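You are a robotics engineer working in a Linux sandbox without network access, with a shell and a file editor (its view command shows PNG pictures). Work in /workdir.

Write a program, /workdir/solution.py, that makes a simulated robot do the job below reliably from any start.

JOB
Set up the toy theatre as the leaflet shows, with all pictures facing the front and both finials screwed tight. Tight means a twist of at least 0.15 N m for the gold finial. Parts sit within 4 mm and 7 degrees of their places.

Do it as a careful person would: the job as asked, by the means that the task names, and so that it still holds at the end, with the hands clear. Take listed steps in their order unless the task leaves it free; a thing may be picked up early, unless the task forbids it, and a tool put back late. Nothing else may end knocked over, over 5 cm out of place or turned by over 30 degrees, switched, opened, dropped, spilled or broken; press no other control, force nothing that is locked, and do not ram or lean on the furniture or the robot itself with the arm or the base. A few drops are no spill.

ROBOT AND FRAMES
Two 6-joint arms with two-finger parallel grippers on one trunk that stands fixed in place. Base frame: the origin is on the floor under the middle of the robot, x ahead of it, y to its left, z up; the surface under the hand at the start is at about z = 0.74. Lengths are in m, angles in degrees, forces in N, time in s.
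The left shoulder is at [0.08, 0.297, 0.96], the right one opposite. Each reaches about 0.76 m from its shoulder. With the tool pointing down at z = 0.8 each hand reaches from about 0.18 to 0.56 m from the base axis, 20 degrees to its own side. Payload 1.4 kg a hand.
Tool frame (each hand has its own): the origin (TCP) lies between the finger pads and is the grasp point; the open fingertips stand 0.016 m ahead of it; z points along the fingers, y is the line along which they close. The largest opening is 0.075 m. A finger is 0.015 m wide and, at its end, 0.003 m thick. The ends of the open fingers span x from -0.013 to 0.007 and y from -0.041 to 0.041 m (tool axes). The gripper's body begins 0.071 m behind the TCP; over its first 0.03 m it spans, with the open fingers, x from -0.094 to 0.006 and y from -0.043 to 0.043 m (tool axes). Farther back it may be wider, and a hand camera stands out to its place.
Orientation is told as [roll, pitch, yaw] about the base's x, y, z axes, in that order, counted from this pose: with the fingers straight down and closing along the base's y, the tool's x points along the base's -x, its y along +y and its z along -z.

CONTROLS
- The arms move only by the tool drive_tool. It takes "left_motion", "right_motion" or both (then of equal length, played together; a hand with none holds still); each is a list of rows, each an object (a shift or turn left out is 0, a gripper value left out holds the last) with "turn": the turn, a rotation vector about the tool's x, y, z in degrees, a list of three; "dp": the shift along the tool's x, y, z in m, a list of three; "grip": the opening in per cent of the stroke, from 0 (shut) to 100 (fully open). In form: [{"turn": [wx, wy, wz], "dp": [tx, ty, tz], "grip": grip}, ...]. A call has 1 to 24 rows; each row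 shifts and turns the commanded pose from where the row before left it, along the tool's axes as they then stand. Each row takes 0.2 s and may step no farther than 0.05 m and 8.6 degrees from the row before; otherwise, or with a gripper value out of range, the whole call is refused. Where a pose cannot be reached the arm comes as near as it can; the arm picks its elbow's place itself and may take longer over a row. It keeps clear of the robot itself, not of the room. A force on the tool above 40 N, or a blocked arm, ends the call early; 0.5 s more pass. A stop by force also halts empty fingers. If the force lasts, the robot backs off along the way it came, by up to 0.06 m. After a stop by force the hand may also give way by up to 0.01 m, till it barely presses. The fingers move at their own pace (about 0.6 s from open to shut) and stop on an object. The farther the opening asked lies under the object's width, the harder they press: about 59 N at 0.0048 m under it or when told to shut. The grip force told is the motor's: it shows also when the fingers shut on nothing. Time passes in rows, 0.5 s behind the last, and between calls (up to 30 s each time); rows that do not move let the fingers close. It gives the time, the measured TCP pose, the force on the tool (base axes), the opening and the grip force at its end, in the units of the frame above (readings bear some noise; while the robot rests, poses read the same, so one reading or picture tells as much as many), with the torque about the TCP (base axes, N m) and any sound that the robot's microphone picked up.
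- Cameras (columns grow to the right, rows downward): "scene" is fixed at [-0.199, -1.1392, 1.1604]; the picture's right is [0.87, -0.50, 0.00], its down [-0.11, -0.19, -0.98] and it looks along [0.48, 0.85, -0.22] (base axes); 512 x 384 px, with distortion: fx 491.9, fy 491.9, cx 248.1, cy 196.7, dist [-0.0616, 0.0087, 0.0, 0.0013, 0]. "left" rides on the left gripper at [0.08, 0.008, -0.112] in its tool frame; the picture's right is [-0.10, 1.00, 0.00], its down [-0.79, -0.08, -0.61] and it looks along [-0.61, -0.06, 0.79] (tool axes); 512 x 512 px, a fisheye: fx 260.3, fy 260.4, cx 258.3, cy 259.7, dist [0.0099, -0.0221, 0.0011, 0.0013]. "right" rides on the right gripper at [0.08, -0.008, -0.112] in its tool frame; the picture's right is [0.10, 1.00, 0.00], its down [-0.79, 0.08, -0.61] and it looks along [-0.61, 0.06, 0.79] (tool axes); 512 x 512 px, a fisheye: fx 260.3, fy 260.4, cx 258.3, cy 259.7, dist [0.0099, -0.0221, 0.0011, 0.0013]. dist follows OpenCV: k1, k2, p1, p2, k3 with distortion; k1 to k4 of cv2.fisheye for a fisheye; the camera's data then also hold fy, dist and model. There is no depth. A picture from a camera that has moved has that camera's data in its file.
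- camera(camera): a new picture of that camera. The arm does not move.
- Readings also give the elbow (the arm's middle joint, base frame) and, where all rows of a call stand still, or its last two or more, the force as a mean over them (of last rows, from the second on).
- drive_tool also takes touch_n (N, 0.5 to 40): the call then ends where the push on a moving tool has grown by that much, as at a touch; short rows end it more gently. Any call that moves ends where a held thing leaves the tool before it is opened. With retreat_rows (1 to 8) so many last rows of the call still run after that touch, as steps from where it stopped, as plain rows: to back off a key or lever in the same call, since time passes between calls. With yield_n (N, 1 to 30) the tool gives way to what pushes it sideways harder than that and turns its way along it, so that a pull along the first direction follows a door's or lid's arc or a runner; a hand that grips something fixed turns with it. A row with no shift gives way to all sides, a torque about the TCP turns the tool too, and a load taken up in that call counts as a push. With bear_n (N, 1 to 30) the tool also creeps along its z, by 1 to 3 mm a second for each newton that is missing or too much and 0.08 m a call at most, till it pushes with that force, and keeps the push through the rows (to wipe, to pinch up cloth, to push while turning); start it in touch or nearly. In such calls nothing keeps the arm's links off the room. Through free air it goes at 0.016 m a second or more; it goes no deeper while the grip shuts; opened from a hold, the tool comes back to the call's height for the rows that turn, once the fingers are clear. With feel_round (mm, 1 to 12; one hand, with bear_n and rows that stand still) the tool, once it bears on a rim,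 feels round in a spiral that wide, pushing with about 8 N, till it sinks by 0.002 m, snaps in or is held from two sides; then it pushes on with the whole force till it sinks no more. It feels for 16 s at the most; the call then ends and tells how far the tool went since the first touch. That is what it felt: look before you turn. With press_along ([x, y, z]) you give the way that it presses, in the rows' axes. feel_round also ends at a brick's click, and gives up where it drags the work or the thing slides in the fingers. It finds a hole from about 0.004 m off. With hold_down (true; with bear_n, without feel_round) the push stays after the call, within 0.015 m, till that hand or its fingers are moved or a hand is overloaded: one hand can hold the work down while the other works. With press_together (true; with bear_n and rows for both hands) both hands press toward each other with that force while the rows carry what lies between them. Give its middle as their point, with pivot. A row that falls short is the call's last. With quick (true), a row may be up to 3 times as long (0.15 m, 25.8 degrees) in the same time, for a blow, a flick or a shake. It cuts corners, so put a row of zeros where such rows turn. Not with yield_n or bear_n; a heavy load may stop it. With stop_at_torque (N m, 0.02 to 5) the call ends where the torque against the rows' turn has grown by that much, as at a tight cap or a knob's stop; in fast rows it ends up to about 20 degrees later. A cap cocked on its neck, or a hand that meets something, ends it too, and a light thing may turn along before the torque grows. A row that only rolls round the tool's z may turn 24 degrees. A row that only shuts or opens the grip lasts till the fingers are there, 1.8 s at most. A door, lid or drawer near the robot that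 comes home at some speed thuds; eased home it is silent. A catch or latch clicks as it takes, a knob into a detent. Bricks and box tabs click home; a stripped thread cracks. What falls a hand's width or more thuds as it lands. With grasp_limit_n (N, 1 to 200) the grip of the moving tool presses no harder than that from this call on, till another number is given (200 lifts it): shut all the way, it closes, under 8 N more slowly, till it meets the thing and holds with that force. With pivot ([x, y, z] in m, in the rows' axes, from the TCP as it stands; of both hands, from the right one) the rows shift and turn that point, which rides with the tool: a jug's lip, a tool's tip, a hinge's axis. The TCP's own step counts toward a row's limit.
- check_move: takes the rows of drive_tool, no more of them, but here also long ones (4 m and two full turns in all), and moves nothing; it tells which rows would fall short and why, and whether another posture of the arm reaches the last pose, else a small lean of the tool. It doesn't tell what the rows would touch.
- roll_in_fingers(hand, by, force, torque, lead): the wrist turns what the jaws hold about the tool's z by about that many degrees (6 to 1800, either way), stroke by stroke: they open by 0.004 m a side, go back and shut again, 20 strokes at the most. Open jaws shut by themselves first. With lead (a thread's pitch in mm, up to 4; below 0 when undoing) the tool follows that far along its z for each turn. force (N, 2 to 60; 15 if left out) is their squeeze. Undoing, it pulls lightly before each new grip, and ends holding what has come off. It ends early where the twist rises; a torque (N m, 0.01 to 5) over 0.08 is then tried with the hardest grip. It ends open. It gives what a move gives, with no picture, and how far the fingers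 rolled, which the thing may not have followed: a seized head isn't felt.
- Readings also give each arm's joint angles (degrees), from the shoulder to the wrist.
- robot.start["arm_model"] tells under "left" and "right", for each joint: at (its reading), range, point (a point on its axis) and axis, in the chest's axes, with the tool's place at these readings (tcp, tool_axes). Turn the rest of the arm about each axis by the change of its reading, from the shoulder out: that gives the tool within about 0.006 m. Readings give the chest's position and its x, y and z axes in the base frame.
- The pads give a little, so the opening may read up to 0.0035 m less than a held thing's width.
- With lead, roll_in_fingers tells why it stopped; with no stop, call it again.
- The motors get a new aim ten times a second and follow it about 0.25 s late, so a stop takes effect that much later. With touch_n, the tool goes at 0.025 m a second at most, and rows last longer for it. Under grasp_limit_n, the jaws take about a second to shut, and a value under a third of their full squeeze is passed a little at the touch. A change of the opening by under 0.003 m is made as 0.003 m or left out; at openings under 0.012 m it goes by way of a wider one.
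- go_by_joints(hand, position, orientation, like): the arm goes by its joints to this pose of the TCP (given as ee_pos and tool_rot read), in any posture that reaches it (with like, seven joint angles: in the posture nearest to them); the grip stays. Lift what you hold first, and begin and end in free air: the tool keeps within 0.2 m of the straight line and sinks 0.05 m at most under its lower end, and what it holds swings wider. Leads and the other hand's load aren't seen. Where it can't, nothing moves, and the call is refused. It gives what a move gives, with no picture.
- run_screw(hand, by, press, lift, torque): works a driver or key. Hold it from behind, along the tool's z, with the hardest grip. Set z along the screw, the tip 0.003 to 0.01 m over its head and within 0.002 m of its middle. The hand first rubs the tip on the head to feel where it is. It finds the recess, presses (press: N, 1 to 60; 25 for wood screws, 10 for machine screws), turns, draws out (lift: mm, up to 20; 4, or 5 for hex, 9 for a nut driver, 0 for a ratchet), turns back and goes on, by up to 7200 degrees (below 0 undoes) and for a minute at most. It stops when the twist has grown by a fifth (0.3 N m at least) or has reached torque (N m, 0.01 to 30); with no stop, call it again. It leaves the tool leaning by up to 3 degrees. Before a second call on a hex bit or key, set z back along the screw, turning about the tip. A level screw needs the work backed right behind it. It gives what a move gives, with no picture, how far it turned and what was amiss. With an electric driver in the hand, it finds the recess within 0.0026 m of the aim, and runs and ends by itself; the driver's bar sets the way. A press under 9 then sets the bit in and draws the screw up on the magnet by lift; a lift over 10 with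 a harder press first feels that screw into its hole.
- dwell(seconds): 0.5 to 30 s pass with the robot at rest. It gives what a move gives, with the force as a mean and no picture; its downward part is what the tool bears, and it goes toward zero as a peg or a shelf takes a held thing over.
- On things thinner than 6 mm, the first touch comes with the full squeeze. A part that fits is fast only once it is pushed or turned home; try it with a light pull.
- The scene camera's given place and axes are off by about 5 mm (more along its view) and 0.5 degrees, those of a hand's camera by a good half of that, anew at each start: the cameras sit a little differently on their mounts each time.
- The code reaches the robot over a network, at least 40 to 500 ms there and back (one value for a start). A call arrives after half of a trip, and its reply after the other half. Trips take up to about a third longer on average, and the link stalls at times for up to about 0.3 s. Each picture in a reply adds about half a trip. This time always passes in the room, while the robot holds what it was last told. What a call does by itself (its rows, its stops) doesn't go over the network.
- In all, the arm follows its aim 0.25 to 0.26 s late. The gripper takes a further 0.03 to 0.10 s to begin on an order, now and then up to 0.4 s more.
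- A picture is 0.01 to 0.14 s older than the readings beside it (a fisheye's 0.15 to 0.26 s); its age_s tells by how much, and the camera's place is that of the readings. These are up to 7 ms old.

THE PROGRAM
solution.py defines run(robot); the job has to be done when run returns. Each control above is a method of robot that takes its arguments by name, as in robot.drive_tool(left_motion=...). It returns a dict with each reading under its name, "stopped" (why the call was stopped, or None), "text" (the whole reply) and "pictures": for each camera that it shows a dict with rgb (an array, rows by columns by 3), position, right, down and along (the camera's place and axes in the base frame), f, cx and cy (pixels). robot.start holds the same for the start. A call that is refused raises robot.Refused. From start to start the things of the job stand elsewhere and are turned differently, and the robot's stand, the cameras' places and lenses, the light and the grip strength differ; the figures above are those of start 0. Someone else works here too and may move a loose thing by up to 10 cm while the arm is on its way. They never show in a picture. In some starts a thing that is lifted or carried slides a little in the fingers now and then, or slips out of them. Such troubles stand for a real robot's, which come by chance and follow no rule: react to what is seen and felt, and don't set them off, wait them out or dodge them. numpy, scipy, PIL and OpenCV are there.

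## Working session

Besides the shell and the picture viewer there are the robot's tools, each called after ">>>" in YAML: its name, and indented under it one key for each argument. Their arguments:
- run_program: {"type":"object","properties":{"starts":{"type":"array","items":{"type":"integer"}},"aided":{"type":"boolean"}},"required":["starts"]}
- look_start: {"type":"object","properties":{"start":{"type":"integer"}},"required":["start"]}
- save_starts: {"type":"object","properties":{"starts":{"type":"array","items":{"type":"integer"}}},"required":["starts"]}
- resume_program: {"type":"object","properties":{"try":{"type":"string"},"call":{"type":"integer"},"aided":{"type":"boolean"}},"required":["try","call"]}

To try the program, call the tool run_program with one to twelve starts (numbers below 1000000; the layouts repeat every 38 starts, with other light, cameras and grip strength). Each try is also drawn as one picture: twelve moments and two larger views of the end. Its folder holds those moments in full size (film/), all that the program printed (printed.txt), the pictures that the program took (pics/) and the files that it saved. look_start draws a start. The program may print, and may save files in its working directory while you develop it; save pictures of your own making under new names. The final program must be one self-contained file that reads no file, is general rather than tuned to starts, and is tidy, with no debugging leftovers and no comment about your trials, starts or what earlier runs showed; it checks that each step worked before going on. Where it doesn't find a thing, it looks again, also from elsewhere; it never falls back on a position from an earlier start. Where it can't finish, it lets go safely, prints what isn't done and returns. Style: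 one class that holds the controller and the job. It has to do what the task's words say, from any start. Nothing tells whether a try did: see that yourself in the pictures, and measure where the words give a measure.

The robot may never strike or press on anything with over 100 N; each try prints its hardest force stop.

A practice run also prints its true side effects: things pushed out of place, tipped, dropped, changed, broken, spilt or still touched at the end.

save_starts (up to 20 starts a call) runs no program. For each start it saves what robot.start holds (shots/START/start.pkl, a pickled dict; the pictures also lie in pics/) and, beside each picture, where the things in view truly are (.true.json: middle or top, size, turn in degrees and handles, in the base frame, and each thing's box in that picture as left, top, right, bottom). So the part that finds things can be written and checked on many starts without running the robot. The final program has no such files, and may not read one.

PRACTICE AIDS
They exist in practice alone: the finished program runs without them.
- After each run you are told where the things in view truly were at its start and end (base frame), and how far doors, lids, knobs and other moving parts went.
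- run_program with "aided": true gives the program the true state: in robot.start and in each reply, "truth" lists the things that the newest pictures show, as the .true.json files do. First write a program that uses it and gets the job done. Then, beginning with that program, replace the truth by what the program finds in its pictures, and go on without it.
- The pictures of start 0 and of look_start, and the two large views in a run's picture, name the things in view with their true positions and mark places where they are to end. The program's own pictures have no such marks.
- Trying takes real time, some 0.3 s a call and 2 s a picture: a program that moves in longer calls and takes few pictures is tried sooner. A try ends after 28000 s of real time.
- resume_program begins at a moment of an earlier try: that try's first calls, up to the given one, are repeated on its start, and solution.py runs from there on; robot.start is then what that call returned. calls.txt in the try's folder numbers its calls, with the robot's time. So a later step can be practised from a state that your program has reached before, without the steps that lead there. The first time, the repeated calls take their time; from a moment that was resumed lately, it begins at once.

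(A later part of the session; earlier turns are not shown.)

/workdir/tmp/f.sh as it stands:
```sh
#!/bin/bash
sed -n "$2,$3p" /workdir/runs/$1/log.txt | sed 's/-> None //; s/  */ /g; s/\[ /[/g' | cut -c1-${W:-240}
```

>>> run_program:
  starts: [1050,1053,1058,1060,1061,1056,1033,1049,1032,1030,1037,1062]

```text
start 1050: the program ran to its end; ended at 1274 s after 646 calls; force stops 0; side effects: none; picture: runs/046_start1050/film.png
truly, at the start (base frame, m): flower bank cutout middle [0.283, 0.12, 0.765], turned -90.0 degrees; creature cutout middle [0.337, 0.119, 0.796], turned -90.0 degrees; oak tree cutout middle [0.393, 0.17, 0.804], turned -90.0 degrees; pine tree cutout middle [0.393, 0.07, 0.8], turned -90.0 degrees; tower cutout middle [0.39, -0.415, 0.81], turned -90.0 degrees; mountain cutout middle [0.451, 0.12, 0.791], turned -90.0 degrees; night sky cutout middle [0.509, 0.12, 0.815], turned -90.0 degrees; left curtain post middle [0.495, -0.373, 0.829], turned -90.0 degrees; right curtain post middle [0.259, -0.485, 0.754], turned -5.0 degrees; theatre arch middle [0.395, -0.3, 0.774], turned -180.0 degrees; gold finial middle [0.287, -0.375, 0.759], turned -126.0 degrees; gold finial middle [0.3, -0.445, 0.759], turned -90.0 degrees; folded red t-shirt middle [0.55, -0.664, 0.771], turned -89.0 degrees; folded red t-shirt middle [0.56, -0.66, 0.75], turned -91.0 degrees; theatre stage middle [0.42, -0.13, 0.755], turned -90.0 degrees; theatre parts board middle [0.395, -0.13, 0.752], turned -90.0 degrees
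truly, at the end (base frame, m): flower bank cutout middle [0.37, -0.13, 0.772], turned -90.0 degrees; creature cutout middle [0.394, -0.134, 0.804], turned -90.0 degrees; oak tree cutout middle [0.418, -0.072, 0.811], turned -91.0 degrees; pine tree cutout middle [0.418, -0.202, 0.807], turned -91.0 degrees; tower cutout middle [0.442, -0.172, 0.817], turned -90.0 degrees; mountain cutout middle [0.466, -0.13, 0.799], turned -90.0 degrees; night sky cutout middle [0.49, -0.13, 0.823], turned -90.0 degrees; left curtain post middle [0.35, -0.043, 0.834], turned -94.0 degrees; right curtain post middle [0.351, -0.217, 0.835], turned -93.0 degrees; theatre arch middle [0.348, -0.13, 0.908], turned -90.0 degrees; gold finial middle [0.35, -0.23, 0.921], turned -30.0 degrees; gold finial middle [0.351, -0.03, 0.921], turned 18.0 degrees; theatre stage middle [0.42, -0.13, 0.755], turned -90.0 degrees; theatre parts board middle [0.395, -0.13, 0.752], turned -90.0 degrees
The theatre is set up.
real 3225s

start 1053: the program ran to its end; ended at 1362 s after 685 calls; force stops 0; side effects: none; picture: runs/046_start1053/film.png
truly, at the start (base frame, m): flower bank cutout middle [0.333, 0.22, 0.765], turned -90.0 degrees; creature cutout middle [0.387, 0.219, 0.796], turned -90.0 degrees; oak tree cutout middle [0.443, 0.27, 0.804], turned -90.0 degrees; pine tree cutout middle [0.443, 0.17, 0.8], turned -90.0 degrees; tower cutout middle [0.44, -0.315, 0.81], turned -90.0 degrees; mountain cutout middle [0.501, 0.22, 0.791], turned -90.0 degrees; night sky cutout middle [0.559, 0.22, 0.815], turned -90.0 degrees; left curtain post middle [0.609, -0.402, 0.754], turned 113.0 degrees; right curtain post middle [0.423, -0.375, 0.754], turned 105.0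 degrees; theatre arch middle [0.445, -0.2, 0.774], turned 180.0 degrees; gold finial middle [0.35, -0.265, 0.759], turned -90.0 degrees; gold finial middle [0.363, -0.316, 0.759], turned -113.0 degrees; theatre parts board middle [0.445, -0.03, 0.752], turned -90.0 degrees; theatre stage middle [0.47, -0.03, 0.755], turned -90.0 degrees; folded red t-shirt middle [0.6, -0.565, 0.771], turned -89.0 degrees; folded red t-shirt middle [0.61, -0.561, 0.75], turned -91.0 degrees
truly, at the end (base frame, m): flower bank cutout middle [0.421, -0.029, 0.772], turned -91.0 degrees; creature cutout middle [0.445, -0.033, 0.804], turned -91.0 degrees; oak tree cutout middle [0.47, 0.028, 0.811], turned -91.0 degrees; pine tree cutout middle [0.468, -0.102, 0.807], turned -90.0 degrees; tower cutout middle [0.493, -0.072, 0.817], turned -90.0 degrees; mountain cutout middle [0.517, -0.031, 0.799], turned -91.0 degrees; night sky cutout middle [0.541, -0.03, 0.823], turned -91.0 degrees; left curtain post middle [0.402, 0.058, 0.834], turned -94.0 degrees; right curtain post middle [0.401, -0.116, 0.834], turned -93.0 degrees; theatre arch middle [0.4, -0.029, 0.908], turned -91.0 degrees; gold finial middle [0.4, -0.129, 0.921], turned -23.0 degrees; gold finial middle [0.402, 0.071, 0.921], turned -101.0 degrees; theatre stage middle [0.471, -0.03, 0.755], turned -91.0 degrees; theatre parts board middle [0.445, -0.03, 0.752], turned -90.0 degrees; folded red t-shirt middle [0.6, -0.565, 0.771], turned -89.0 degrees; folded red t-shirt middle [0.61, -0.561, 0.75], turned -91.0 degrees
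The theatre is set up.
real 3234s

start 1058: the program ran to its end; ended at 1578 s after 794 calls; force stops 0; side effects: none; picture: runs/046_start1058/film.png
truly, at the start (base frame, m): flower bank cutout middle [0.233, 0.22, 0.765], turned -90.0 degrees; creature cutout middle [0.287, 0.219, 0.796], turned -90.0 degrees; oak tree cutout middle [0.343, 0.27, 0.804], turned -90.0 degrees; pine tree cutout middle [0.343, 0.17, 0.8], turned -90.0 degrees; tower cutout middle [0.34, -0.315, 0.81], turned -90.0 degrees; mountain cutout middle [0.401, 0.22, 0.791], turned -90.0 degrees; night sky cutout middle [0.459, 0.22, 0.815], turned -90.0 degrees; left curtain post middle [0.211, -0.135, 0.754], turned -1.0 degrees; right curtain post middle [0.444, -0.378, 0.754], turned -90.0 degrees; theatre arch middle [0.345, -0.2, 0.774], turned -180.0 degrees; gold finial middle [0.25, -0.265, 0.759], turned -90.0 degrees; gold finial middle [0.25, -0.345, 0.759], turned -90.0 degrees; theatre stage middle [0.37, -0.03, 0.755], turned -90.0 degrees; theatre parts board middle [0.345, -0.03, 0.752], turned -90.0 degrees; theatre leaflet middle [0.663, 0.01, 0.873], turned -81.0 degrees
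truly, at the end (base frame, m): flower bank cutout middle [0.32, -0.029, 0.772], turned -90.0 degrees; creature cutout middle [0.344, -0.033, 0.804], turned -90.0 degrees; oak tree cutout middle [0.369, 0.028, 0.811], turned -90.0 degrees; pine tree cutout middle [0.368, -0.102, 0.807], turned -90.0 degrees; tower cutout middle [0.392, -0.072, 0.817], turned -90.0 degrees; mountain cutout middle [0.416, -0.03, 0.799], turned -90.0 degrees; night sky cutout middle [0.44, -0.03, 0.823], turned -90.0 degrees; left curtain post middle [0.3, 0.057, 0.834], turned -93.0 degrees; right curtain post middle [0.301, -0.117, 0.834], turned -93.0 degrees; theatre arch middle [0.298, -0.03, 0.908], turned -90.0 degrees; gold finial middle [0.3, 0.07, 0.921], turned 81.0 degrees; gold finial middle [0.3, -0.13, 0.921], turned 42.0 degrees; folded red t-shirt middle [0.5, -0.564, 0.771], turned -89.0 degrees; folded red t-shirt middle [0.51, -0.56, 0.75], turned -91.0 degrees; theatre stage middle [0.37, -0.03, 0.755], turned -90.0 degrees; theatre parts board middle [0.345, -0.03, 0.752], turned -90.0 degrees
setback: the fingers missed the left post
The theatre is set up.
real 3895s

start 1060: the program ran to its end; ended at 1979 s after 1067 calls; force stops 1, the hardest at 40 N; side effects: none; picture: runs/046_start1060/film.png
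truly, at the start (base frame, m): flower bank cutout middle [0.333, 0.27, 0.765], turned -90.0 degrees; creature cutout middle [0.387, 0.269, 0.796], turned -90.0 degrees; oak tree cutout middle [0.443, 0.32, 0.804], turned -90.0 degrees; pine tree cutout middle [0.443, 0.22, 0.8], turned -90.0 degrees; tower cutout middle [0.44, -0.265, 0.81], turned -90.0 degrees; mountain cutout middle [0.501, 0.27, 0.791], turned -90.0 degrees; night sky cutout middle [0.559, 0.27, 0.815], turned -90.0 degrees; left curtain post middle [0.31, -0.036, 0.754], turned -136.0 degrees; right curtain post middle [0.337, -0.35, 0.754], turned -142.0 degrees; theatre arch middle [0.297, -0.172, 0.76], turned -84.0 degrees; gold finial middle [0.35, -0.151, 0.759], turned 66.0 degrees; gold finial middle [0.358, -0.255, 0.759], turned 8.0 degrees; theatre parts board middle [0.445, 0.02, 0.752], turned -90.0 degrees; theatre stage middle [0.47, 0.02, 0.755], turned -90.0 degrees
truly, at the end (base frame, m): flower bank cutout middle [0.421, 0.009, 0.772], turned -90.0 degrees; creature cutout middle [0.445, 0.005, 0.804], turned -90.0 degrees; oak tree cutout middle [0.467, 0.067, 0.811], turned -90.0 degrees; pine tree cutout middle [0.469, -0.063, 0.807], turned -90.0 degrees; tower cutout middle [0.493, -0.034, 0.817], turned -90.0 degrees; mountain cutout middle [0.517, 0.009, 0.799], turned -90.0 degrees; night sky cutout middle [0.541, 0.009, 0.823], turned -90.0 degrees; left curtain post middle [0.401, 0.095, 0.834], turned -92.0 degrees; right curtain post middle [0.402, -0.078, 0.834], turned -92.0 degrees; theatre arch middle [0.399, 0.008, 0.908], turned -90.0 degrees; gold finial middle [0.401, 0.108, 0.921], turned 123.0 degrees; gold finial middle [0.402, -0.091, 0.921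], turned 34.0 degrees; folded red t-shirt middle [0.6, -0.515, 0.771], turned -89.0 degrees; folded red t-shirt middle [0.61, -0.511, 0.75], turned -91.0 degrees
setback: the right finial doesn't go in
setback: it found no way there; nothing moved
The theatre is set up.
real 4682s

start 1061: the program ran to its end; ended at 1780 s after 832 calls; force stops 0; side effects: none; picture: runs/046_start1061/film.png
truly, at the start (base frame, m): flower bank cutout middle [0.333, 0.17, 0.765], turned -90.0 degrees; creature cutout middle [0.387, 0.169, 0.796], turned -90.0 degrees; oak tree cutout middle [0.443, 0.22, 0.804], turned -90.0 degrees; pine tree cutout middle [0.443, 0.12, 0.8], turned -90.0 degrees; tower cutout middle [0.44, -0.365, 0.81], turned -90.0 degrees; mountain cutout middle [0.501, 0.17, 0.791], turned -90.0 degrees; night sky cutout middle [0.559, 0.17, 0.815], turned -90.0 degrees; left curtain post middle [0.545, -0.323, 0.829], turned -90.0 degrees; right curtain post middle [0.376, -0.529, 0.748], turned -103.0 degrees; theatre arch middle [0.445, -0.25, 0.774], turned 180.0 degrees; gold finial middle [0.35, -0.315, 0.759], turned -90.0 degrees; gold finial middle [0.35, -0.395, 0.759], turned -90.0 degrees; theatre parts board middle [0.445, -0.08, 0.752], turned -90.0 degrees; theatre stage middle [0.47, -0.08, 0.755], turned -90.0 degrees; folded red t-shirt middle [0.6, -0.615, 0.771], turned -89.0 degrees; folded red t-shirt middle [0.61, -0.611, 0.75], turned -91.0 degrees
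truly, at the end (base frame, m): flower bank cutout middle [0.42, -0.08, 0.772], turned -90.0 degrees; creature cutout middle [0.445, -0.083, 0.804], turned -90.0 degrees; oak tree cutout middle [0.469, -0.022, 0.811], turned -91.0 degrees; pine tree cutout middle [0.468, -0.152, 0.807], turned -90.0 degrees; tower cutout middle [0.492, -0.25, 0.774], turned 90.0 degrees; mountain cutout middle [0.517, -0.08, 0.799], turned -90.0 degrees; night sky cutout middle [0.54, -0.08, 0.823], turned -90.0 degrees; left curtain post middle [0.4, 0.008, 0.834], turned -94.0 degrees; right curtain post middle [0.4, -0.166, 0.835], turned -93.0 degrees; theatre arch middle [0.398, -0.08, 0.908], turned -90.0 degrees; gold finial middle [0.401, 0.021, 0.921], turned 68.0 degrees; gold finial middle [0.4, -0.179, 0.921], turned -49.0 degrees; theatre stage middle [0.47, -0.08, 0.755], turned -90.0 degrees; theatre parts board middle [0.445, -0.08, 0.752], turned -90.0 degrees
setback: the tower isn't found
setback: the tower isn't found
setback: the tower isn't found
setback: the tower isn't found
setback: the tower isn't found
giving up
Not done: tower
real 3976s

start 1056: the program ran to its end; ended at 1266 s after 637 calls; force stops 0; side effects: none; picture: runs/046_start1056/film.png
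truly, at the start (base frame, m): flower bank cutout middle [0.333, 0.12, 0.765], turned -90.0 degrees; creature cutout middle [0.387, 0.119, 0.796], turned -90.0 degrees; oak tree cutout middle [0.443, 0.17, 0.804], turned -90.0 degrees; pine tree cutout middle [0.443, 0.07, 0.8], turned -90.0 degrees; tower cutout middle [0.44, -0.415, 0.81], turned -90.0 degrees; mountain cutout middle [0.501, 0.12, 0.791], turned -90.0 degrees; night sky cutout middle [0.559, 0.12, 0.815], turned -90.0 degrees; left curtain post middle [0.545, -0.373, 0.829], turned -90.0 degrees; right curtain post middle [0.595, -0.481, 0.754], turned 149.0 degrees; theatre arch middle [0.33, -0.16, 0.761], turned -113.0 degrees; gold finial middle [0.365, -0.342, 0.759], turned 168.0 degrees; gold finial middle [0.354, -0.416, 0.759], turned -73.0 degrees; theatre parts board middle [0.445, -0.13, 0.752], turned -90.0 degrees; theatre stage middle [0.47, -0.13, 0.755], turned -90.0 degrees
truly, at the end (base frame, m): flower bank cutout middle [0.42, -0.13, 0.772], turned -90.0 degrees; creature cutout middle [0.444, -0.133, 0.804], turned -90.0 degrees; oak tree cutout middle [0.469, -0.072, 0.811], turned -91.0 degrees; pine tree cutout middle [0.468, -0.202, 0.807], turned -90.0 degrees; tower cutout middle [0.492, -0.172, 0.817], turned -90.0 degrees; mountain cutout middle [0.516, -0.13, 0.799], turned -90.0 degrees; night sky cutout middle [0.541, -0.13, 0.823], turned -90.0 degrees; left curtain post middle [0.4, -0.043, 0.835], turned -93.0 degrees; right curtain post middle [0.401, -0.217, 0.835], turned -93.0 degrees; theatre arch middle [0.398, -0.13, 0.908], turned -90.0 degrees; gold finial middle [0.4, -0.23, 0.921], turned -35.0 degrees; gold finial middle [0.4, -0.03, 0.921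], turned 107.0 degrees; theatre parts board middle [0.445, -0.13, 0.752], turned -90.0 degrees; theatre stage middle [0.47, -0.13, 0.755], turned -90.0 degrees
The theatre is set up.
real 3161s

start 1033: the program ran to its end; ended at 1489 s after 668 calls; force stops 0; side effects: none; picture: runs/046_start1033/film.png
truly, at the start (base frame, m): flower bank cutout middle [0.233, 0.27, 0.765], turned -90.0 degrees; creature cutout middle [0.287, 0.269, 0.796], turned -90.0 degrees; oak tree cutout middle [0.343, 0.32, 0.804], turned -90.0 degrees; pine tree cutout middle [0.343, 0.22, 0.8], turned -90.0 degrees; tower cutout middle [0.34, -0.265, 0.81], turned -90.0 degrees; mountain cutout middle [0.401, 0.27, 0.791], turned -90.0 degrees; night sky cutout middle [0.459, 0.27, 0.815], turned -90.0 degrees; left curtain post middle [0.445, -0.223, 0.829], turned -91.0 degrees; right curtain post middle [0.42, -0.23, 0.778], turned 73.0 degrees; theatre arch middle [0.345, -0.15, 0.774], turned -180.0 degrees; gold finial middle [0.267, -0.209, 0.759], turned 176.0 degrees; gold finial middle [0.252, -0.262, 0.759], turned 26.0 degrees; folded red t-shirt middle [0.5, -0.515, 0.771], turned -89.0 degrees; folded red t-shirt middle [0.51, -0.511, 0.75], turned -91.0 degrees; theatre parts board middle [0.345, 0.02, 0.752], turned -90.0 degrees; theatre stage middle [0.37, 0.02, 0.755], turned -90.0 degrees
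truly, at the end (base frame, m): flower bank cutout middle [0.321, 0.02, 0.772], turned -90.0 degrees; creature cutout middle [0.345, 0.016, 0.804], turned -90.0 degrees; oak tree cutout middle [0.369, 0.078, 0.811], turned -90.0 degrees; pine tree cutout middle [0.369, -0.052, 0.807], turned -91.0 degrees; tower cutout middle [0.393, -0.022, 0.817], turned -90.0 degrees; mountain cutout middle [0.417, 0.019, 0.799], turned -90.0 degrees; night sky cutout middle [0.441, 0.019, 0.823], turned -90.0 degrees; left curtain post middle [0.301, 0.107, 0.835], turned -93.0 degrees; right curtain post middle [0.301, -0.067, 0.834], turned -93.0 degrees; theatre arch middle [0.299, 0.02, 0.908], turned -90.0 degrees; gold finial middle [0.302, 0.12, 0.921], turned -36.0 degrees; gold finial middle [0.301, -0.08, 0.921], turned 104.0 degrees; folded red t-shirt middle [0.5, -0.515, 0.771], turned -89.0 degrees; folded red t-shirt middle [0.51, -0.511, 0.75], turned -91.0 degrees; theatre parts board middle [0.345, 0.02, 0.752], turned -90.0 degrees; theatre stage middle [0.371, 0.019, 0.755], turned -90.0 degrees
The theatre is set up.
real 3547s

start 1049: the program ran to its end; ended at 1519 s after 886 calls; force stops 0; side effects: none; picture: runs/046_start1049/film.png
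truly, at the start (base frame, m): flower bank cutout middle [0.233, 0.22, 0.765], turned -90.0 degrees; creature cutout middle [0.287, 0.219, 0.796], turned -90.0 degrees; oak tree cutout middle [0.343, 0.27, 0.804], turned -90.0 degrees; pine tree cutout middle [0.343, 0.17, 0.8], turned -90.0 degrees; tower cutout middle [0.34, -0.315, 0.81], turned -90.0 degrees; mountain cutout middle [0.401, 0.22, 0.791], turned -90.0 degrees; night sky cutout middle [0.459, 0.22, 0.815], turned -90.0 degrees; left curtain post middle [0.445, -0.273, 0.829], turned -90.0 degrees; right curtain post middle [0.5, -0.329, 0.754], turned -119.0 degrees; theatre arch middle [0.345, -0.2, 0.774], turned 180.0 degrees; gold finial middle [0.25, -0.265, 0.759], turned -90.0 degrees; gold finial middle [0.254, -0.354, 0.759], turned -146.0 degrees; folded red t-shirt middle [0.5, -0.565, 0.771], turned -89.0 degrees; folded red t-shirt middle [0.51, -0.561, 0.75], turned -91.0 degrees; theatre stage middle [0.37, -0.03, 0.755], turned -90.0 degrees
truly, at the end (base frame, m): flower bank cutout middle [0.32, -0.03, 0.772], turned -90.0 degrees; creature cutout middle [0.345, -0.033, 0.804], turned -90.0 degrees; oak tree cutout middle [0.369, 0.028, 0.811], turned -90.0 degrees; pine tree cutout middle [0.368, -0.102, 0.807], turned -90.0 degrees; tower cutout middle [0.393, -0.072, 0.817], turned -90.0 degrees; mountain cutout middle [0.417, -0.03, 0.799], turned -90.0 degrees; night sky cutout middle [0.441, -0.03, 0.823], turned -90.0 degrees; left curtain post middle [0.3, 0.057, 0.834], turned -94.0 degrees; right curtain post middle [0.301, -0.117, 0.834], turned -93.0 degrees; theatre arch middle [0.298, -0.03, 0.908], turned -90.0 degrees; gold finial middle [0.3, -0.13, 0.921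], turned -28.0 degrees; gold finial middle [0.301, 0.07, 0.921], turned 68.0 degrees; folded red t-shirt middle [0.5, -0.565, 0.771], turned -89.0 degrees; folded red t-shirt middle [0.51, -0.561, 0.75], turned -91.0 degrees; theatre stage middle [0.371, -0.03, 0.755], turned -90.0 degrees; theatre parts board middle [0.345, -0.03, 0.752], turned -90.0 degrees
The theatre is set up.
real 3865s

start 1032: the program ran to its end; ended at 1568 s after 784 calls; force stops 0; side effects: none; picture: runs/046_start1032/film.png
truly, at the start (base frame, m): flower bank cutout middle [0.333, 0.12, 0.765], turned -90.0 degrees; creature cutout middle [0.387, 0.119, 0.796], turned -90.0 degrees; oak tree cutout middle [0.443, 0.17, 0.804], turned -90.0 degrees; pine tree cutout middle [0.443, 0.07, 0.8], turned -90.0 degrees; tower cutout middle [0.44, -0.415, 0.81], turned -90.0 degrees; mountain cutout middle [0.501, 0.12, 0.791], turned -90.0 degrees; night sky cutout middle [0.559, 0.12, 0.815], turned -90.0 degrees; left curtain post middle [0.58, -0.165, 0.754], turned -2.0 degrees; right curtain post middle [0.371, -0.487, 0.754], turned 100.0 degrees; theatre arch middle [0.445, -0.3, 0.774], turned -180.0 degrees; gold finial middle [0.35, -0.365, 0.759], turned -90.0 degrees; gold finial middle [0.35, -0.445, 0.759], turned -90.0 degrees; theatre parts board middle [0.445, -0.13, 0.752], turned -90.0 degrees; theatre stage middle [0.47, -0.13, 0.755], turned -90.0 degrees; folded red t-shirt middle [0.6, -0.664, 0.771], turned -89.0 degrees
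truly, at the end (base frame, m): flower bank cutout middle [0.42, -0.13, 0.772], turned -90.0 degrees; creature cutout middle [0.444, -0.133, 0.804], turned -91.0 degrees; oak tree cutout middle [0.469, -0.072, 0.811], turned -90.0 degrees; pine tree cutout middle [0.468, -0.202, 0.807], turned -90.0 degrees; tower cutout middle [0.492, -0.172, 0.817], turned -90.0 degrees; mountain cutout middle [0.516, -0.13, 0.799], turned -90.0 degrees; night sky cutout middle [0.54, -0.13, 0.823], turned -90.0 degrees; left curtain post middle [0.4, -0.043, 0.834], turned -94.0 degrees; right curtain post middle [0.4, -0.216, 0.835], turned -93.0 degrees; theatre arch middle [0.398, -0.129, 0.908], turned -90.0 degrees; gold finial middle [0.399, -0.229, 0.921], turned 52.0 degrees; gold finial middle [0.401, -0.03, 0.921], turned -35.0 degrees; theatre parts board middle [0.445, -0.13, 0.752], turned -90.0 degrees; theatre stage middle [0.47, -0.13, 0.755], turned -90.0 degrees
setback: the fingers missed the right post
The theatre is set up.
real 3934s

start 1030: the program ran to its end; ended at 1610 s after 817 calls; force stops 0; side effects: none; picture: runs/046_start1030/film.png
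truly, at the start (base frame, m): flower bank cutout middle [0.383, 0.17, 0.765], turned -90.0 degrees; creature cutout middle [0.437, 0.169, 0.796], turned -90.0 degrees; oak tree cutout middle [0.493, 0.22, 0.804], turned -90.0 degrees; pine tree cutout middle [0.493, 0.12, 0.8], turned -90.0 degrees; tower cutout middle [0.49, -0.365, 0.81], turned -90.0 degrees; mountain cutout middle [0.551, 0.17, 0.791], turned -90.0 degrees; night sky cutout middle [0.609, 0.17, 0.815], turned -90.0 degrees; left curtain post middle [0.647, -0.421, 0.756], turned 174.0 degrees; right curtain post middle [0.615, -0.34, 0.754], turned -66.0 degrees; theatre arch middle [0.336, -0.073, 0.76], turned 74.0 degrees; gold finial middle [0.373, -0.261, 0.759], turned 109.0 degrees; gold finial middle [0.387, -0.377, 0.759], turned -18.0 degrees; theatre parts board middle [0.495, -0.08, 0.752], turned -90.0 degrees; theatre stage middle [0.52, -0.08, 0.755], turned -90.0 degrees
truly, at the end (base frame, m): flower bank cutout middle [0.469, -0.088, 0.772], turned -90.0 degrees; creature cutout middle [0.493, -0.091, 0.804], turned -90.0 degrees; oak tree cutout middle [0.517, -0.029, 0.811], turned -89.0 degrees; pine tree cutout middle [0.517, -0.159, 0.807], turned -90.0 degrees; tower cutout middle [0.541, -0.129, 0.817], turned -89.0 degrees; mountain cutout middle [0.565, -0.087, 0.799], turned -90.0 degrees; night sky cutout middle [0.589, -0.087, 0.823], turned -90.0 degrees; left curtain post middle [0.448, 0.0, 0.834], turned -93.0 degrees; right curtain post middle [0.45, -0.174, 0.834], turned -93.0 degrees; theatre arch middle [0.447, -0.088, 0.908], turned -90.0 degrees; gold finial middle [0.449, 0.013, 0.921], turned -147.0 degrees; gold finial middle [0.449, -0.187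, 0.921], turned 152.0 degrees; theatre parts board middle [0.494, -0.087, 0.752], turned -90.0 degrees; theatre stage middle [0.519, -0.087, 0.755], turned -90.0 degrees
setback: the fingers have no room at the left post
The theatre is set up.
real 3969s

start 1037: the program ran to its end; ended at 1355 s after 683 calls; force stops 0; side effects: none; picture: runs/046_start1037/film.png
truly, at the start (base frame, m): flower bank cutout middle [0.283, 0.22, 0.765], turned -90.0 degrees; creature cutout middle [0.337, 0.219, 0.796], turned -90.0 degrees; oak tree cutout middle [0.393, 0.27, 0.804], turned -90.0 degrees; pine tree cutout middle [0.393, 0.17, 0.8], turned -90.0 degrees; tower cutout middle [0.39, -0.315, 0.81], turned -90.0 degrees; mountain cutout middle [0.451, 0.22, 0.791], turned -90.0 degrees; night sky cutout middle [0.509, 0.22, 0.815], turned -90.0 degrees; left curtain post middle [0.581, -0.238, 0.748], turned 170.0 degrees; right curtain post middle [0.485, -0.389, 0.754], turned 85.0 degrees; theatre arch middle [0.395, -0.2, 0.774], turned 180.0 degrees; gold finial middle [0.318, -0.24, 0.759], turned 111.0 degrees; gold finial middle [0.328, -0.3, 0.759], turned 93.0 degrees; theatre parts board middle [0.395, -0.03, 0.752], turned -90.0 degrees; theatre stage middle [0.42, -0.03, 0.755], turned -90.0 degrees
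truly, at the end (base frame, m): flower bank cutout middle [0.37, -0.03, 0.772], turned -90.0 degrees; creature cutout middle [0.394, -0.034, 0.804], turned -90.0 degrees; oak tree cutout middle [0.419, 0.028, 0.811], turned -91.0 degrees; pine tree cutout middle [0.418, -0.103, 0.807], turned -91.0 degrees; tower cutout middle [0.442, -0.073, 0.817], turned -90.0 degrees; mountain cutout middle [0.466, -0.031, 0.799], turned -90.0 degrees; night sky cutout middle [0.491, -0.031, 0.823], turned -90.0 degrees; left curtain post middle [0.35, 0.057, 0.835], turned -94.0 degrees; right curtain post middle [0.351, -0.117, 0.835], turned -93.0 degrees; theatre arch middle [0.348, -0.031, 0.908], turned -90.0 degrees; gold finial middle [0.35, 0.07, 0.921], turned 121.0 degrees; gold finial middle [0.35, -0.13, 0.921], turned -169.0 degrees; folded red t-shirt middle [0.55, -0.565, 0.771], turned -89.0 degrees; folded red t-shirt middle [0.56, -0.561, 0.75], turned -91.0 degrees; theatre stage middle [0.421, -0.031, 0.755], turned -90.0 degrees; theatre parts board middle [0.395, -0.03, 0.752], turned -90.0 degrees
The theatre is set up.
real 3409s

start 1062: the program ran to its end; ended at 2489 s after 1074 calls; force stops 0; side effects: none; picture: runs/046_start1062/film.png
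truly, at the start (base frame, m): flower bank cutout middle [0.433, 0.27, 0.765], turned -90.0 degrees; creature cutout middle [0.487, 0.269, 0.796], turned -90.0 degrees; oak tree cutout middle [0.543, 0.32, 0.804], turned -90.0 degrees; pine tree cutout middle [0.543, 0.22, 0.8], turned -90.0 degrees; tower cutout middle [0.54, -0.265, 0.81], turned -90.0 degrees; mountain cutout middle [0.601, 0.27, 0.791], turned -90.0 degrees; night sky cutout middle [0.659, 0.27, 0.815], turned -90.0 degrees; left curtain post middle [0.645, -0.223, 0.829], turned -90.0 degrees; right curtain post middle [0.372, -0.353, 0.751], turned 170.0 degrees; theatre arch middle [0.414, 0.026, 0.761], turned -82.0 degrees; gold finial middle [0.45, -0.215, 0.759], turned -90.0 degrees; gold finial middle [0.45, -0.295, 0.759], turned -90.0 degrees; theatre parts board middle [0.545, 0.02, 0.752], turned -90.0 degrees; theatre stage middle [0.57, 0.02, 0.755], turned -90.0 degrees
truly, at the end (base frame, m): flower bank cutout middle [0.513, 0.007, 0.772], turned -92.0 degrees; creature cutout middle [0.537, 0.003, 0.804], turned -92.0 degrees; oak tree cutout middle [0.563, 0.064, 0.811], turned -92.0 degrees; pine tree cutout middle [0.558, -0.066, 0.807], turned -92.0 degrees; tower cutout middle [0.583, -0.037, 0.817], turned -92.0 degrees; mountain cutout middle [0.609, 0.004, 0.799], turned -92.0 degrees; night sky cutout middle [0.633, 0.003, 0.823], turned -92.0 degrees; left curtain post middle [0.495, 0.095, 0.834], turned -95.0 degrees; right curtain post middle [0.491, -0.079, 0.834], turned -94.0 degrees; theatre arch middle [0.49, 0.008, 0.908], turned -92.0 degrees; gold finial middle [0.49, -0.092, 0.921], turned 62.0 degrees; gold finial middle [0.496, 0.108, 0.921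], turned 47.0 degrees
setback: the arch doesn't sit right
The theatre is set up.
real 5609s
```

```bash
cd /workdir; grep -n '!!\|== checkpoint' runs/046_start1061/log.txt | cut -c1-160; grep -n 'tow .*seen' runs/046_start1061/log.txt | cut -c1-160 | tail -12; grep -n '!!\|== checkpoint\| ! ' runs/046_start1060/log.txt | cut -c1-260 | sed -n '8,40p'
```

```text
35:== checkpoint 11 step t=28.5
39:== checkpoint 11 flower bank t=28.5
96:== checkpoint 44 creature t=104.4
153:== checkpoint 76 pine tree t=157.6
211:== checkpoint 109 oak tree t=207.2
275:== checkpoint 151 tower t=270.8
329:== checkpoint 182 mountain t=318.6
394:== checkpoint 223 night sky t=382.3
448:== checkpoint 255 step t=426.0
479:== checkpoint 264 left post t=451.9
530:== checkpoint 292 right post t=503.8
598:== checkpoint 336 arch t=573.0
677:== checkpoint 390 right finial t=645.6
807:== checkpoint 513 left finial t=941.8
981:== checkpoint 689 step t=1296.2
984:== checkpoint 689 step t=1296.2
1107:== checkpoint 723 tower t=1415.5
1109:#723 !! install: the tower isn't found
1110:== checkpoint 723 RECOVER t=1415.5
1191:#749 !! install: the tower isn't found
1192:== checkpoint 749 RECOVER t=1500.8
1273:#777 !! install: the tower isn't found
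1274:== checkpoint 777 RECOVER t=1590.0
1355:#804 !! install: the tower isn't found
1356:== checkpoint 804 RECOVER t=1673.3
1437:#830 !! install: the tower isn't found
1448:== checkpoint 832 end t=1779.5
282:          tow seen 0.80 col 0.69 sh 0.84
285:          tow seen 0.85 col 0.70 sh 0.86
288:          tow seen 0.92 col 0.65 sh 0.80
300:          tow seen 0.79 col 0.71 sh 0.83 miss [ 0.3 -4.3 39.3  0.1 -4.3 39.4] tilt [-0.2 -0.3 -0.3]
308:          tow seen 0.81 col 0.47 sh 0.73 miss [ 0.4 -2.6 39.7  0.2 -2.6 39.4] tilt [ 0.5 -0.3 -0.2]
312:            tow seen 0.80 col 0.44 sh 0.75 miss [ 0.1 -1.5 16.   0.  -1.5 16.3] tilt [-0.5 -0.1 -0. ]
315:            tow seen 0.77 col 0.41 sh 0.78 miss [-0.6  0.4  5.1 -0.6  0.4  5.2] tilt [-0.2  0.1  0.1]
319:              tow seen 0.75 col 0.39 sh 0.76 miss [-0.5  0.2  0.2 -0.5  0.2  0.4] tilt [-0.3 -0.   0.1]
327:        tow seen 0.83 col 0.40 sh 0.77 miss [-0.4 -0.1  0.5 -0.3 -0.1  0.5] tilt [-0.   0.   0.1]
473:        tow seen 0.81 col 0.23 sh 0.77 miss [-0.1 -0.3  0.   0.  -0.3 -0. ] tilt [0.1 0.2 0.3]
1009:        tow NOT seen 0.85 col 0.29 sh 0.26 miss [ 0.4  1.  -0.3  0.3  1.   0.2] tilt [-0.8 -2.2 -0. ]
1030:        tow NOT seen 0.87 col 0.27 sh 0.32 miss [ 1.2  1.4 -0.6  1.6  1.4  0.2] tilt [-1.2 -6.   0.8]
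219:   #111 drive_tool ! None ['stops so far: 1, the hardest at 40 N']
225:   #113 drive_tool ! None ['stops so far: 1, the hardest at 40 N']
232:   #116 drive_tool ! None ['stops so far: 1, the hardest at 40 N']
236:   #119 drive_tool ! None ['stops so far: 1, the hardest at 40 N']
241:   #122 drive_tool ! None ['stops so far: 1, the hardest at 40 N']
248:   #125 drive_tool ! None ['stops so far: 1, the hardest at 40 N']
250:   #126 drive_tool ! None ['stops so far: 1, the hardest at 40 N']
252:   #127 drive_tool ! None ['stops so far: 1, the hardest at 40 N']
257:== checkpoint 129 tower t=231.5
261:   #130 drive_tool ! None ['stops so far: 1, the hardest at 40 N']
263:   #131 drive_tool ! None ['stops so far: 1, the hardest at 40 N']
267:   #133 drive_tool ! None ['stops so far: 1, the hardest at 40 N']
271:   #135 drive_tool ! None ['stops so far: 1, the hardest at 40 N']
275:   #137 drive_tool ! None ['stops so far: 1, the hardest at 40 N']
277:   #138 drive_tool ! None ['stops so far: 1, the hardest at 40 N']
281:   #139 drive_tool ! None ['stops so far: 1, the hardest at 40 N']
286:   #140 drive_tool ! None ['stops so far: 1, the hardest at 40 N']
289:   #141 drive_tool ! None ['stops so far: 1, the hardest at 40 N']
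294:   #143 drive_tool ! None ['stops so far: 1, the hardest at 40 N']
297:   #144 drive_tool ! None ['stops so far: 1, the hardest at 40 N']
304:   #147 drive_tool ! None ['stops so far: 1, the hardest at 40 N']
308:   #150 drive_tool ! None ['stops so far: 1, the hardest at 40 N']
312:   #153 drive_tool ! None ['stops so far: 1, the hardest at 40 N']
314:   #154 drive_tool ! None ['stops so far: 1, the hardest at 40 N']
318:   #157 drive_tool ! None ['stops so far: 1, the hardest at 40 N']
320:   #158 drive_tool ! None ['stops so far: 1, the hardest at 40 N']
325:   #161 drive_tool ! None ['stops so far: 1, the hardest at 40 N']
329:   #164 drive_tool ! None ['stops so far: 1, the hardest at 40 N']
330:   #165 drive_tool ! None ['stops so far: 1, the hardest at 40 N']
332:   #166 drive_tool ! None ['stops so far: 1, the hardest at 40 N']
339:   #169 drive_tool ! None ['stops so far: 1, the hardest at 40 N']
341:   #170 drive_tool ! None ['stops so far: 1, the hardest at 40 N']
343:   #171 drive_tool ! None ['stops so far: 1, the hardest at 40 N']
```

View /workdir/runs/046_start1061/film.png

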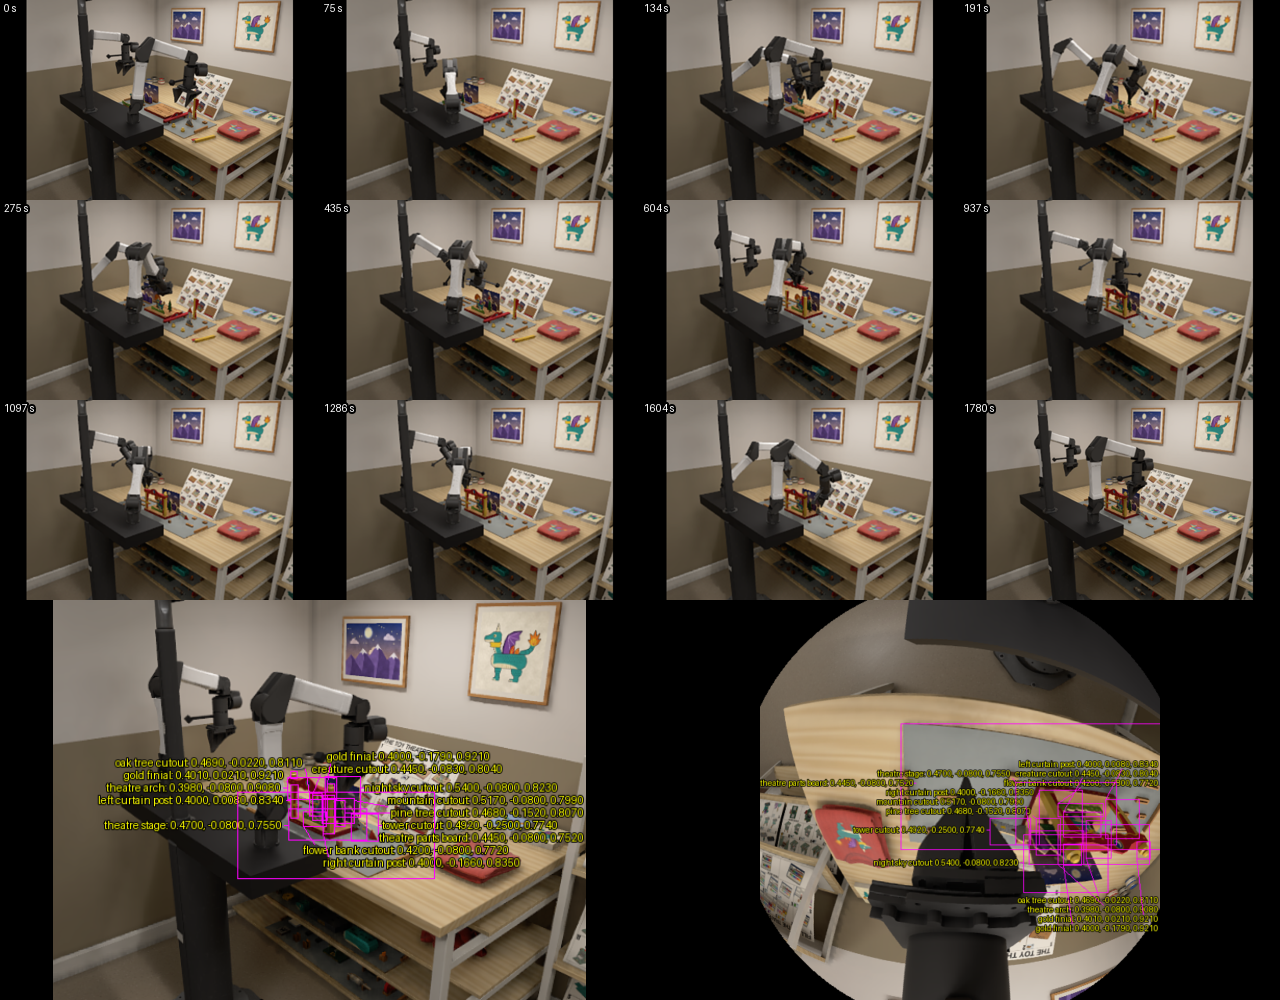

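```bash
cd /workdir && cat tmp/x2.py; python tmp/x2.py runs/046_start1061 tower 264 690 14 2>&1 | tail -40; grep -n ' ! ' runs/046_start1060/log.txt | grep -v "None \['stops so far: 1, the hardest at 40 N'\]" | cut -c1-330; grep -n '!!' runs/046_start1060/log.txt | cut -c1-200
```

```text
"""x2.py RUN part from to step: refit the part alone in recorded pictures"""
import sys; sys.path.insert(0,'/workdir/dev')
from replay import *
import __main__; __main__.Thing=Thing
np.set_printoptions(precision=1,suppress=True,linewidth=200)
run,name,a,b,step=sys.argv[1],sys.argv[2],*map(int,sys.argv[3:6])
P={p.name:p for p in make_parts()}; p=P[name]
for l in [l for l in lessons(run) if a<=l['n']<=b][::step]:
    v,nodes=rebuild(run,l); node=next(n for n in nodes if n.name==name); goal=l['poses']['stage']@p.place
    best=None
    for tilt in (0,-6,6):
        node.pose=goal@turned(tilt*DEG*X)
        r=fit([v],nodes,[node],[(node,spread_about(node,1,np.array([3,2,0.7]),world(node)))])
        if best is None or r.share[name]>best[0]+.02: best=(r.share[name],r.count[name],twist_to(goal,node.pose)*np.r_[[1e3]*3,[1/DEG]*3])
    print(l['n'],l['hand'],f'{best[0]:.2f}',best[1],best[2])
264 right 0.70 165 [-0.2 -0.1  0.1 -0.   0.2  0.2]
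295 right 0.00 0 [0. 0. 0. 0. 0. 0.]
328 right 0.86 7 [-0.2  0.2 -0.1  5.2 -0.2  0. ]
360 right 0.77 145 [-0.3  0.2 -0.   0.5  0.1 -0.1]
381 right 0.80 142 [-0.1  0.2  0.1  0.4  0.  -0.1]
409 right 0.80 178 [-0.2  0.1  0.1  0.3  0.1  0.1]
482 right 0.29 164 [0.1 0.1 0.  4.3 1.  0.1]
534 left 0.34 77 [ 0.4  0.3 -0.1 -7.8  0.7 -0.1]
555 left 0.32 76 [ 0.4  0.3 -0.1 -7.6  0.3 -0. ]
646 left 0.14 91 [ 0.4  0.2  0.1 -1.3  1.9 -0.1]
211:   #109 drive_tool ! stopped in row 1 (left hand): the force on the tool passed its limit at 40 N (the readings are from after the stop); the commanded pose is now the measured one ['stops so far: 1, the hardest at 40 N', 'stopped in row 1 (left hand): the force on the tool passed its limit at 40 N (the readings are from aft
1482:   #736 drive_tool ! stopped in row 18 (right hand): the torque grew by the amount asked; the commanded pose is now the measured one ['stops so far: 1, the hardest at 40 N', 'stopped in row 18 (right hand): the torque grew by the amount asked; the commanded pose is now the measured one']
1583:   #774 drive_tool ! None ["left hand out of reach, approached as far as the arm can: row 23 (row 23: the arm would meet the robot's body; short by 0.005 m and 2.0 degrees)", 'stops so far: 1, the hardest at 40 N']
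1591:   #778 drive_tool ! None ["left hand out of reach, approached as far as the arm can: row 1 (row 1: the arm would meet the robot's body; short by 0.004 m and 0.0 degrees)", 'stops so far: 1, the hardest at 40 N']
1935:   #960 drive_tool ! stopped in row 18 (right hand): the torque grew by the amount asked; the commanded pose is now the measured one ['stops so far: 1, the hardest at 40 N', 'stopped in row 18 (right hand): the torque grew by the amount asked; the commanded pose is now the measured one']
1262:#614 !! peck: the right finial doesn't go in
```

```bash
cd /workdir; python tmp/x2.py runs/046_start1061 tower 405 484 1 2>&1 | tail -40; W=170 tmp/f.sh 046_start1061 700 770 | grep -v 'set_opening' | head -60
```

```text
406 right 0.77 177 [-0.1  0.   0.   0.3  0.   0.2]
407 left 0.63 57 [ 0.1 -0.1  0.2  0.5  0.5 -0. ]
409 right 0.80 178 [-0.2  0.1  0.1  0.3  0.1  0.1]
410 left 0.70 50 [ 0.1 -0.1  0.2  0.3  0.4  0. ]
412 right 0.77 172 [-0.1  0.1  0.   0.3  0.   0.1]
413 left 0.72 53 [ 0.1 -0.   0.2  0.3  0.4 -0. ]
415 right 0.79 172 [ 0.1 -0.  -0.   0.3 -0.   0.1]
416 left 0.81 57 [ 0.  -0.3  0.3 -0.5 -0.2 -0. ]
422 right 0.64 176 [ 0.3  0.1  0.1 -0.4 -0.1  0.2]
423 left 0.70 54 [ 0.  -0.   0.1  0.2 -0.  -0. ]
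437 right 0.35 162 [ 0.4  0.1  0.   5.7  1.2 -0. ]
438 left 0.07 56 [ 0.   0.   0.1 -0.3  0.3 -0. ]
452 right 0.33 160 [0.1 0.1 0.  4.5 1.3 0.1]
453 left 0.07 58 [ 0.1  0.   0.1  0.   0.6 -0. ]
468 right 0.33 182 [-0.6  0.1  0.  -6.5  4.3 -0.2]
469 left 0.11 66 [ 0.1 -0.1  0.1 -5.2  0.5 -0. ]
482 right 0.29 164 [0.1 0.1 0.  4.3 1.  0.1]
483 left 0.07 58 [ 0.  -0.   0.1 -0.4  0.2 -0. ]
 #401 > stand_by right finial right array
 #401 > aim left array 0.19 0.6109 [[0.4 -0.3 1.1]] [[array,array],[array,array],[array,array],[array,array]]
 #402 < travel left [325.6 -23.6 1020.4] -> True 5.8s F[-1.4 1.7 -0.6] w0.0 err[-1. 1.4 -0.9 0.3 0.4 0.8]
 #402 < aim -> True 10.3s 
 #402 < stand_by -> [right,left] 10.3s 
 #404 align ok 1.3s [(899, 0.87), (1380, 0.74)] {'stage': (431, 0.81), 'right finial': (76, 0.88), 'right post': (204, 0.86), 'arch': (245, 0.8)} r[-0.1 0.1 0. 0. -0. 0. 
 rig seen 0.89 col 0.51 sh 0.88 miss [-2.8 -2.4 36.3 -2.8 -2.4 36.3] tilt [-0.3 0.4 -0.7]
 #404 > peck right finial right [right,left]
 #405 < move right [400.4 -178.9 943.7] 0.004 4.1s F[0.4 -0.3 0.8] w22.4 err[0. -0.3 -1.3 0. 0.3 -0.2]
 #407 align ok 2.2s [(855, 0.87), (1361, 0.73)] {'stage': (452, 0.81), 'right finial': (80, 0.71), 'right post': (197, 0.84), 'arch': (237, 0.78)} r[0.4 0. -0.5 -0. 0.1 0
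 rig seen 0.88 col 0.52 sh 0.71 miss [0.2 5.8 15.2 0.2 5.8 15.2] tilt [-0. 0.3 -0.3]
 #408 < move right [400.1 -178.5 933.3] 0.002 4.6s F[-0.2 1. 2.3] w22.4 err[0.7 0.1 2.8 -0.2 -0.2 0.1]
 #410 align ok 1.6s [(854, 0.86), (1339, 0.72)] {'stage': (444, 0.81), 'right finial': (69, 0.72), 'right post': (187, 0.82), 'arch': (228, 0.76)} r[0. -0. -0.1 0. -0. 0.
 rig seen 0.88 col 0.52 sh 0.72 miss [0.4 7.1 8. 0.4 7.1 8. ] tilt [-0.2 -0.2 -0. ]
 #411 < move right [400.6 -185.6 944.2] 0.004 6.0s F[0.3 0. -0.1] w22.4 err[-1.5 0.3 -0.7 -0.1 0. 0.2]
 #413 align ok 0.9s [(875, 0.87), (1365, 0.72)] {'stage': (446, 0.79), 'right finial': (77, 0.79), 'right post': (196, 0.84), 'arch': (236, 0.78)} r[-1.3 -0.1 0.2 -0. 0. 
 rig seen 0.88 col 0.51 sh 0.79 miss [-1.5 1.3 15.6 -1.5 1.3 15.6] tilt [-0.2 0. 0.5]
 #414 < move right [400.2 -185.4 930.7] 0.002 7.3s F[-0.3 0.7 2.8] w22.4 err[-0.8 0.4 1.9 0.2 0. -0.1]
 #416 align ok 1.0s [(840, 0.88), (1328, 0.74)] {'stage': (445, 0.82), 'right finial': (74, 0.8), 'right post': (187, 0.84), 'arch': (220, 0.8)} r[-0.1 0. -0.6 0. -0. -0.
 rig seen 0.87 col 0.51 sh 0.80 miss [-0.1 0.7 5.4 -0.1 0.7 5.4] tilt [0.2 0. 0.2]
 #416 < peck 39.6s 
 #416 < insert -> [right,left] 61.3s 
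 #416 > screw right finial right [right,left]
 #418 sweep 35 False J6 -114 Tz 0.03 F [0.9 -1.5 3.6] err [1.5 -0.9 2.2]
 #421 sweep 41 False J6 113 Tz 0.02 F [1.4 0.6 0.2] err [-0.2 0.6 0.6]
 #423 align ok 1.3s [(1386, 0.76), (1328, 0.73)] {'stage': (534, 0.62), 'right finial': (104, 0.93), 'right post': (200, 0.75), 'arch': (301, 0.82)} r[-1. -0.3 0.2 -0.1 -
 rig seen 0.96 col 0.57 sh 0.93 miss [-0.9 0.3 5.5 -0.9 0.3 5.5] tilt [0.2 0.1 0. ]
 #424 < move right [400.5 -184.5 935. ] 0.004 1.6s F[-0.7 -0.4 0.1] w36.0 err[-0.4 -0.3 -0.7 0. 0.2 -0. ]
 #427 sweep 40 False J6 -114 Tz 0.05 F [1.5 1.1 1.1] err [1.4 -0.6 0.5]
 #430 sweep 41 False J6 113 Tz -0.01 F [0. 0.9 -0.1] err [-0.7 0.3 0. ]
 #433 sweep 40 False J6 -114 Tz 0.06 F [3.6 0.2 1.4] err [0.8 -0.4 1.1]
 #436 sweep 41 False J6 113 Tz -0.03 F [0.1 0.1 0. ] err [-0.2 0.3 0.5]
 #438 align ok 0.6s [(1378, 0.76), (1314, 0.74)] {'stage': (521, 0.65), 'right finial': (107, 0.93), 'right post': (199, 0.72), 'arch': (304, 0.84)} r[-0.9 -0.5 -0.3 -0. 
 rig seen 0.96 col 0.55 sh 0.93 miss [-1.4 0. 5. -1.4 0. 5. ] tilt [0.2 0.1 0.8]
 #439 < move right [401.1 -184.4 934.5] 0.004 1.5s F[-1.1 -1.4 -0.5] w36.0 err[-0.6 -0.5 -0.8 0. 0.2 0.1]
 #442 sweep 40 False J6 -114 Tz 0.03 F [1.8 -0.2 0.4] err [1.6 -0.2 0.1]
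 #445 sweep 41 False J6 112 Tz -0.01 F [1.6 1.2 0.2] err [-0.4 -0.2 0. ]
 #448 sweep 40 False J6 -114 Tz 0.02 F [1.2 0.3 0.1] err [-0.3 0.3 0.9]
 #451 sweep 41 False J6 112 Tz -0.03 F [1.2 1.5 0.7] err [-0.6 1. 0.4]
 #453 align ok 1.0s [(1349, 0.76), (1328, 0.74)] {'stage': (524, 0.64), 'right finial': (115, 0.88), 'right post': (217, 0.71), 'arch': (297, 0.82)} r[-0.9 -0.2 -0.1 -0.1
 rig seen 0.96 col 0.56 sh 0.88 miss [-1.5 0.5 4.1 -1.5 0.5 4.1] tilt [0.2 0.1 0.8]
 #454 < move right [401.2 -184.5 933.6] 0.004 1.8s F[-1.7 -0.2 -0.1] w36.0 err[-0.1 0. -2.1 -0.1 -0. 0.3]
 #455 < move right [401.3 -184.5 935.1] 0.004 1.1s F[-0.1 0.4 -0.2] w36.0 err[-1. -0.4 -2.6 -0.2 0.2 -0. ]
 #458 sweep 40 False J6 -114 Tz 0.03 F [-0.3 0.5 0.7] err [-0. 0. 1.5]
 #461 sweep 41 False J6 113 Tz -0.02 F [0.4 0.6 0. ] err [-0.6 0.5 -0.1]
 #464 sweep 40 False J6 -114 Tz 0.05 F [1.5 0.2 1. ] err [-0.4 0.5 0.5]
 #467 sweep 41 False J6 113 Tz 0.01 F [1.6 0.8 0.4] err [-0.1 0.5 -0.1]
 #469 align ok 1.3s [(1359, 0.78), (1298, 0.75)] {'stage': (514, 0.68), 'right finial': (110, 0.92), 'right post': (210, 0.74), 'arch': (284, 0.81)} r[-0.3 -0.2 0.1 0. 0.
 rig seen 0.96 col 0.53 sh 0.92 miss [-1.4 0.4 2.7 -1.4 0.4 2.7] tilt [0.2 0.1 0.9]
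 #472 sweep 40 False J6 -115 Tz 0.03 F [1.2 1.5 1.8] err [-0.5 -0.1 1.9]
 #475 sweep 41 False J6 112 Tz -0.01 F [1.4 1.2 0.4] err [0.1 1. 0.1]
 #478 sweep 40 False J6 -114 Tz 0.05 F [1.8 -0.9 1. ] err [-0.7 1. 1. ]
 #481 sweep 41 False J6 113 Tz -0.01 F [-0.2 0.6 -0.3] err [-0.6 -0.1 0.1]
 #483 align ok 0.6s [(1359, 0.77), (1300, 0.74)] {'stage': (529, 0.67), 'right finial': (108, 0.91), 'right post': (201, 0.72), 'arch': (288, 0.81)} r[-0.4 -0.3 -0.2 -0.1
```

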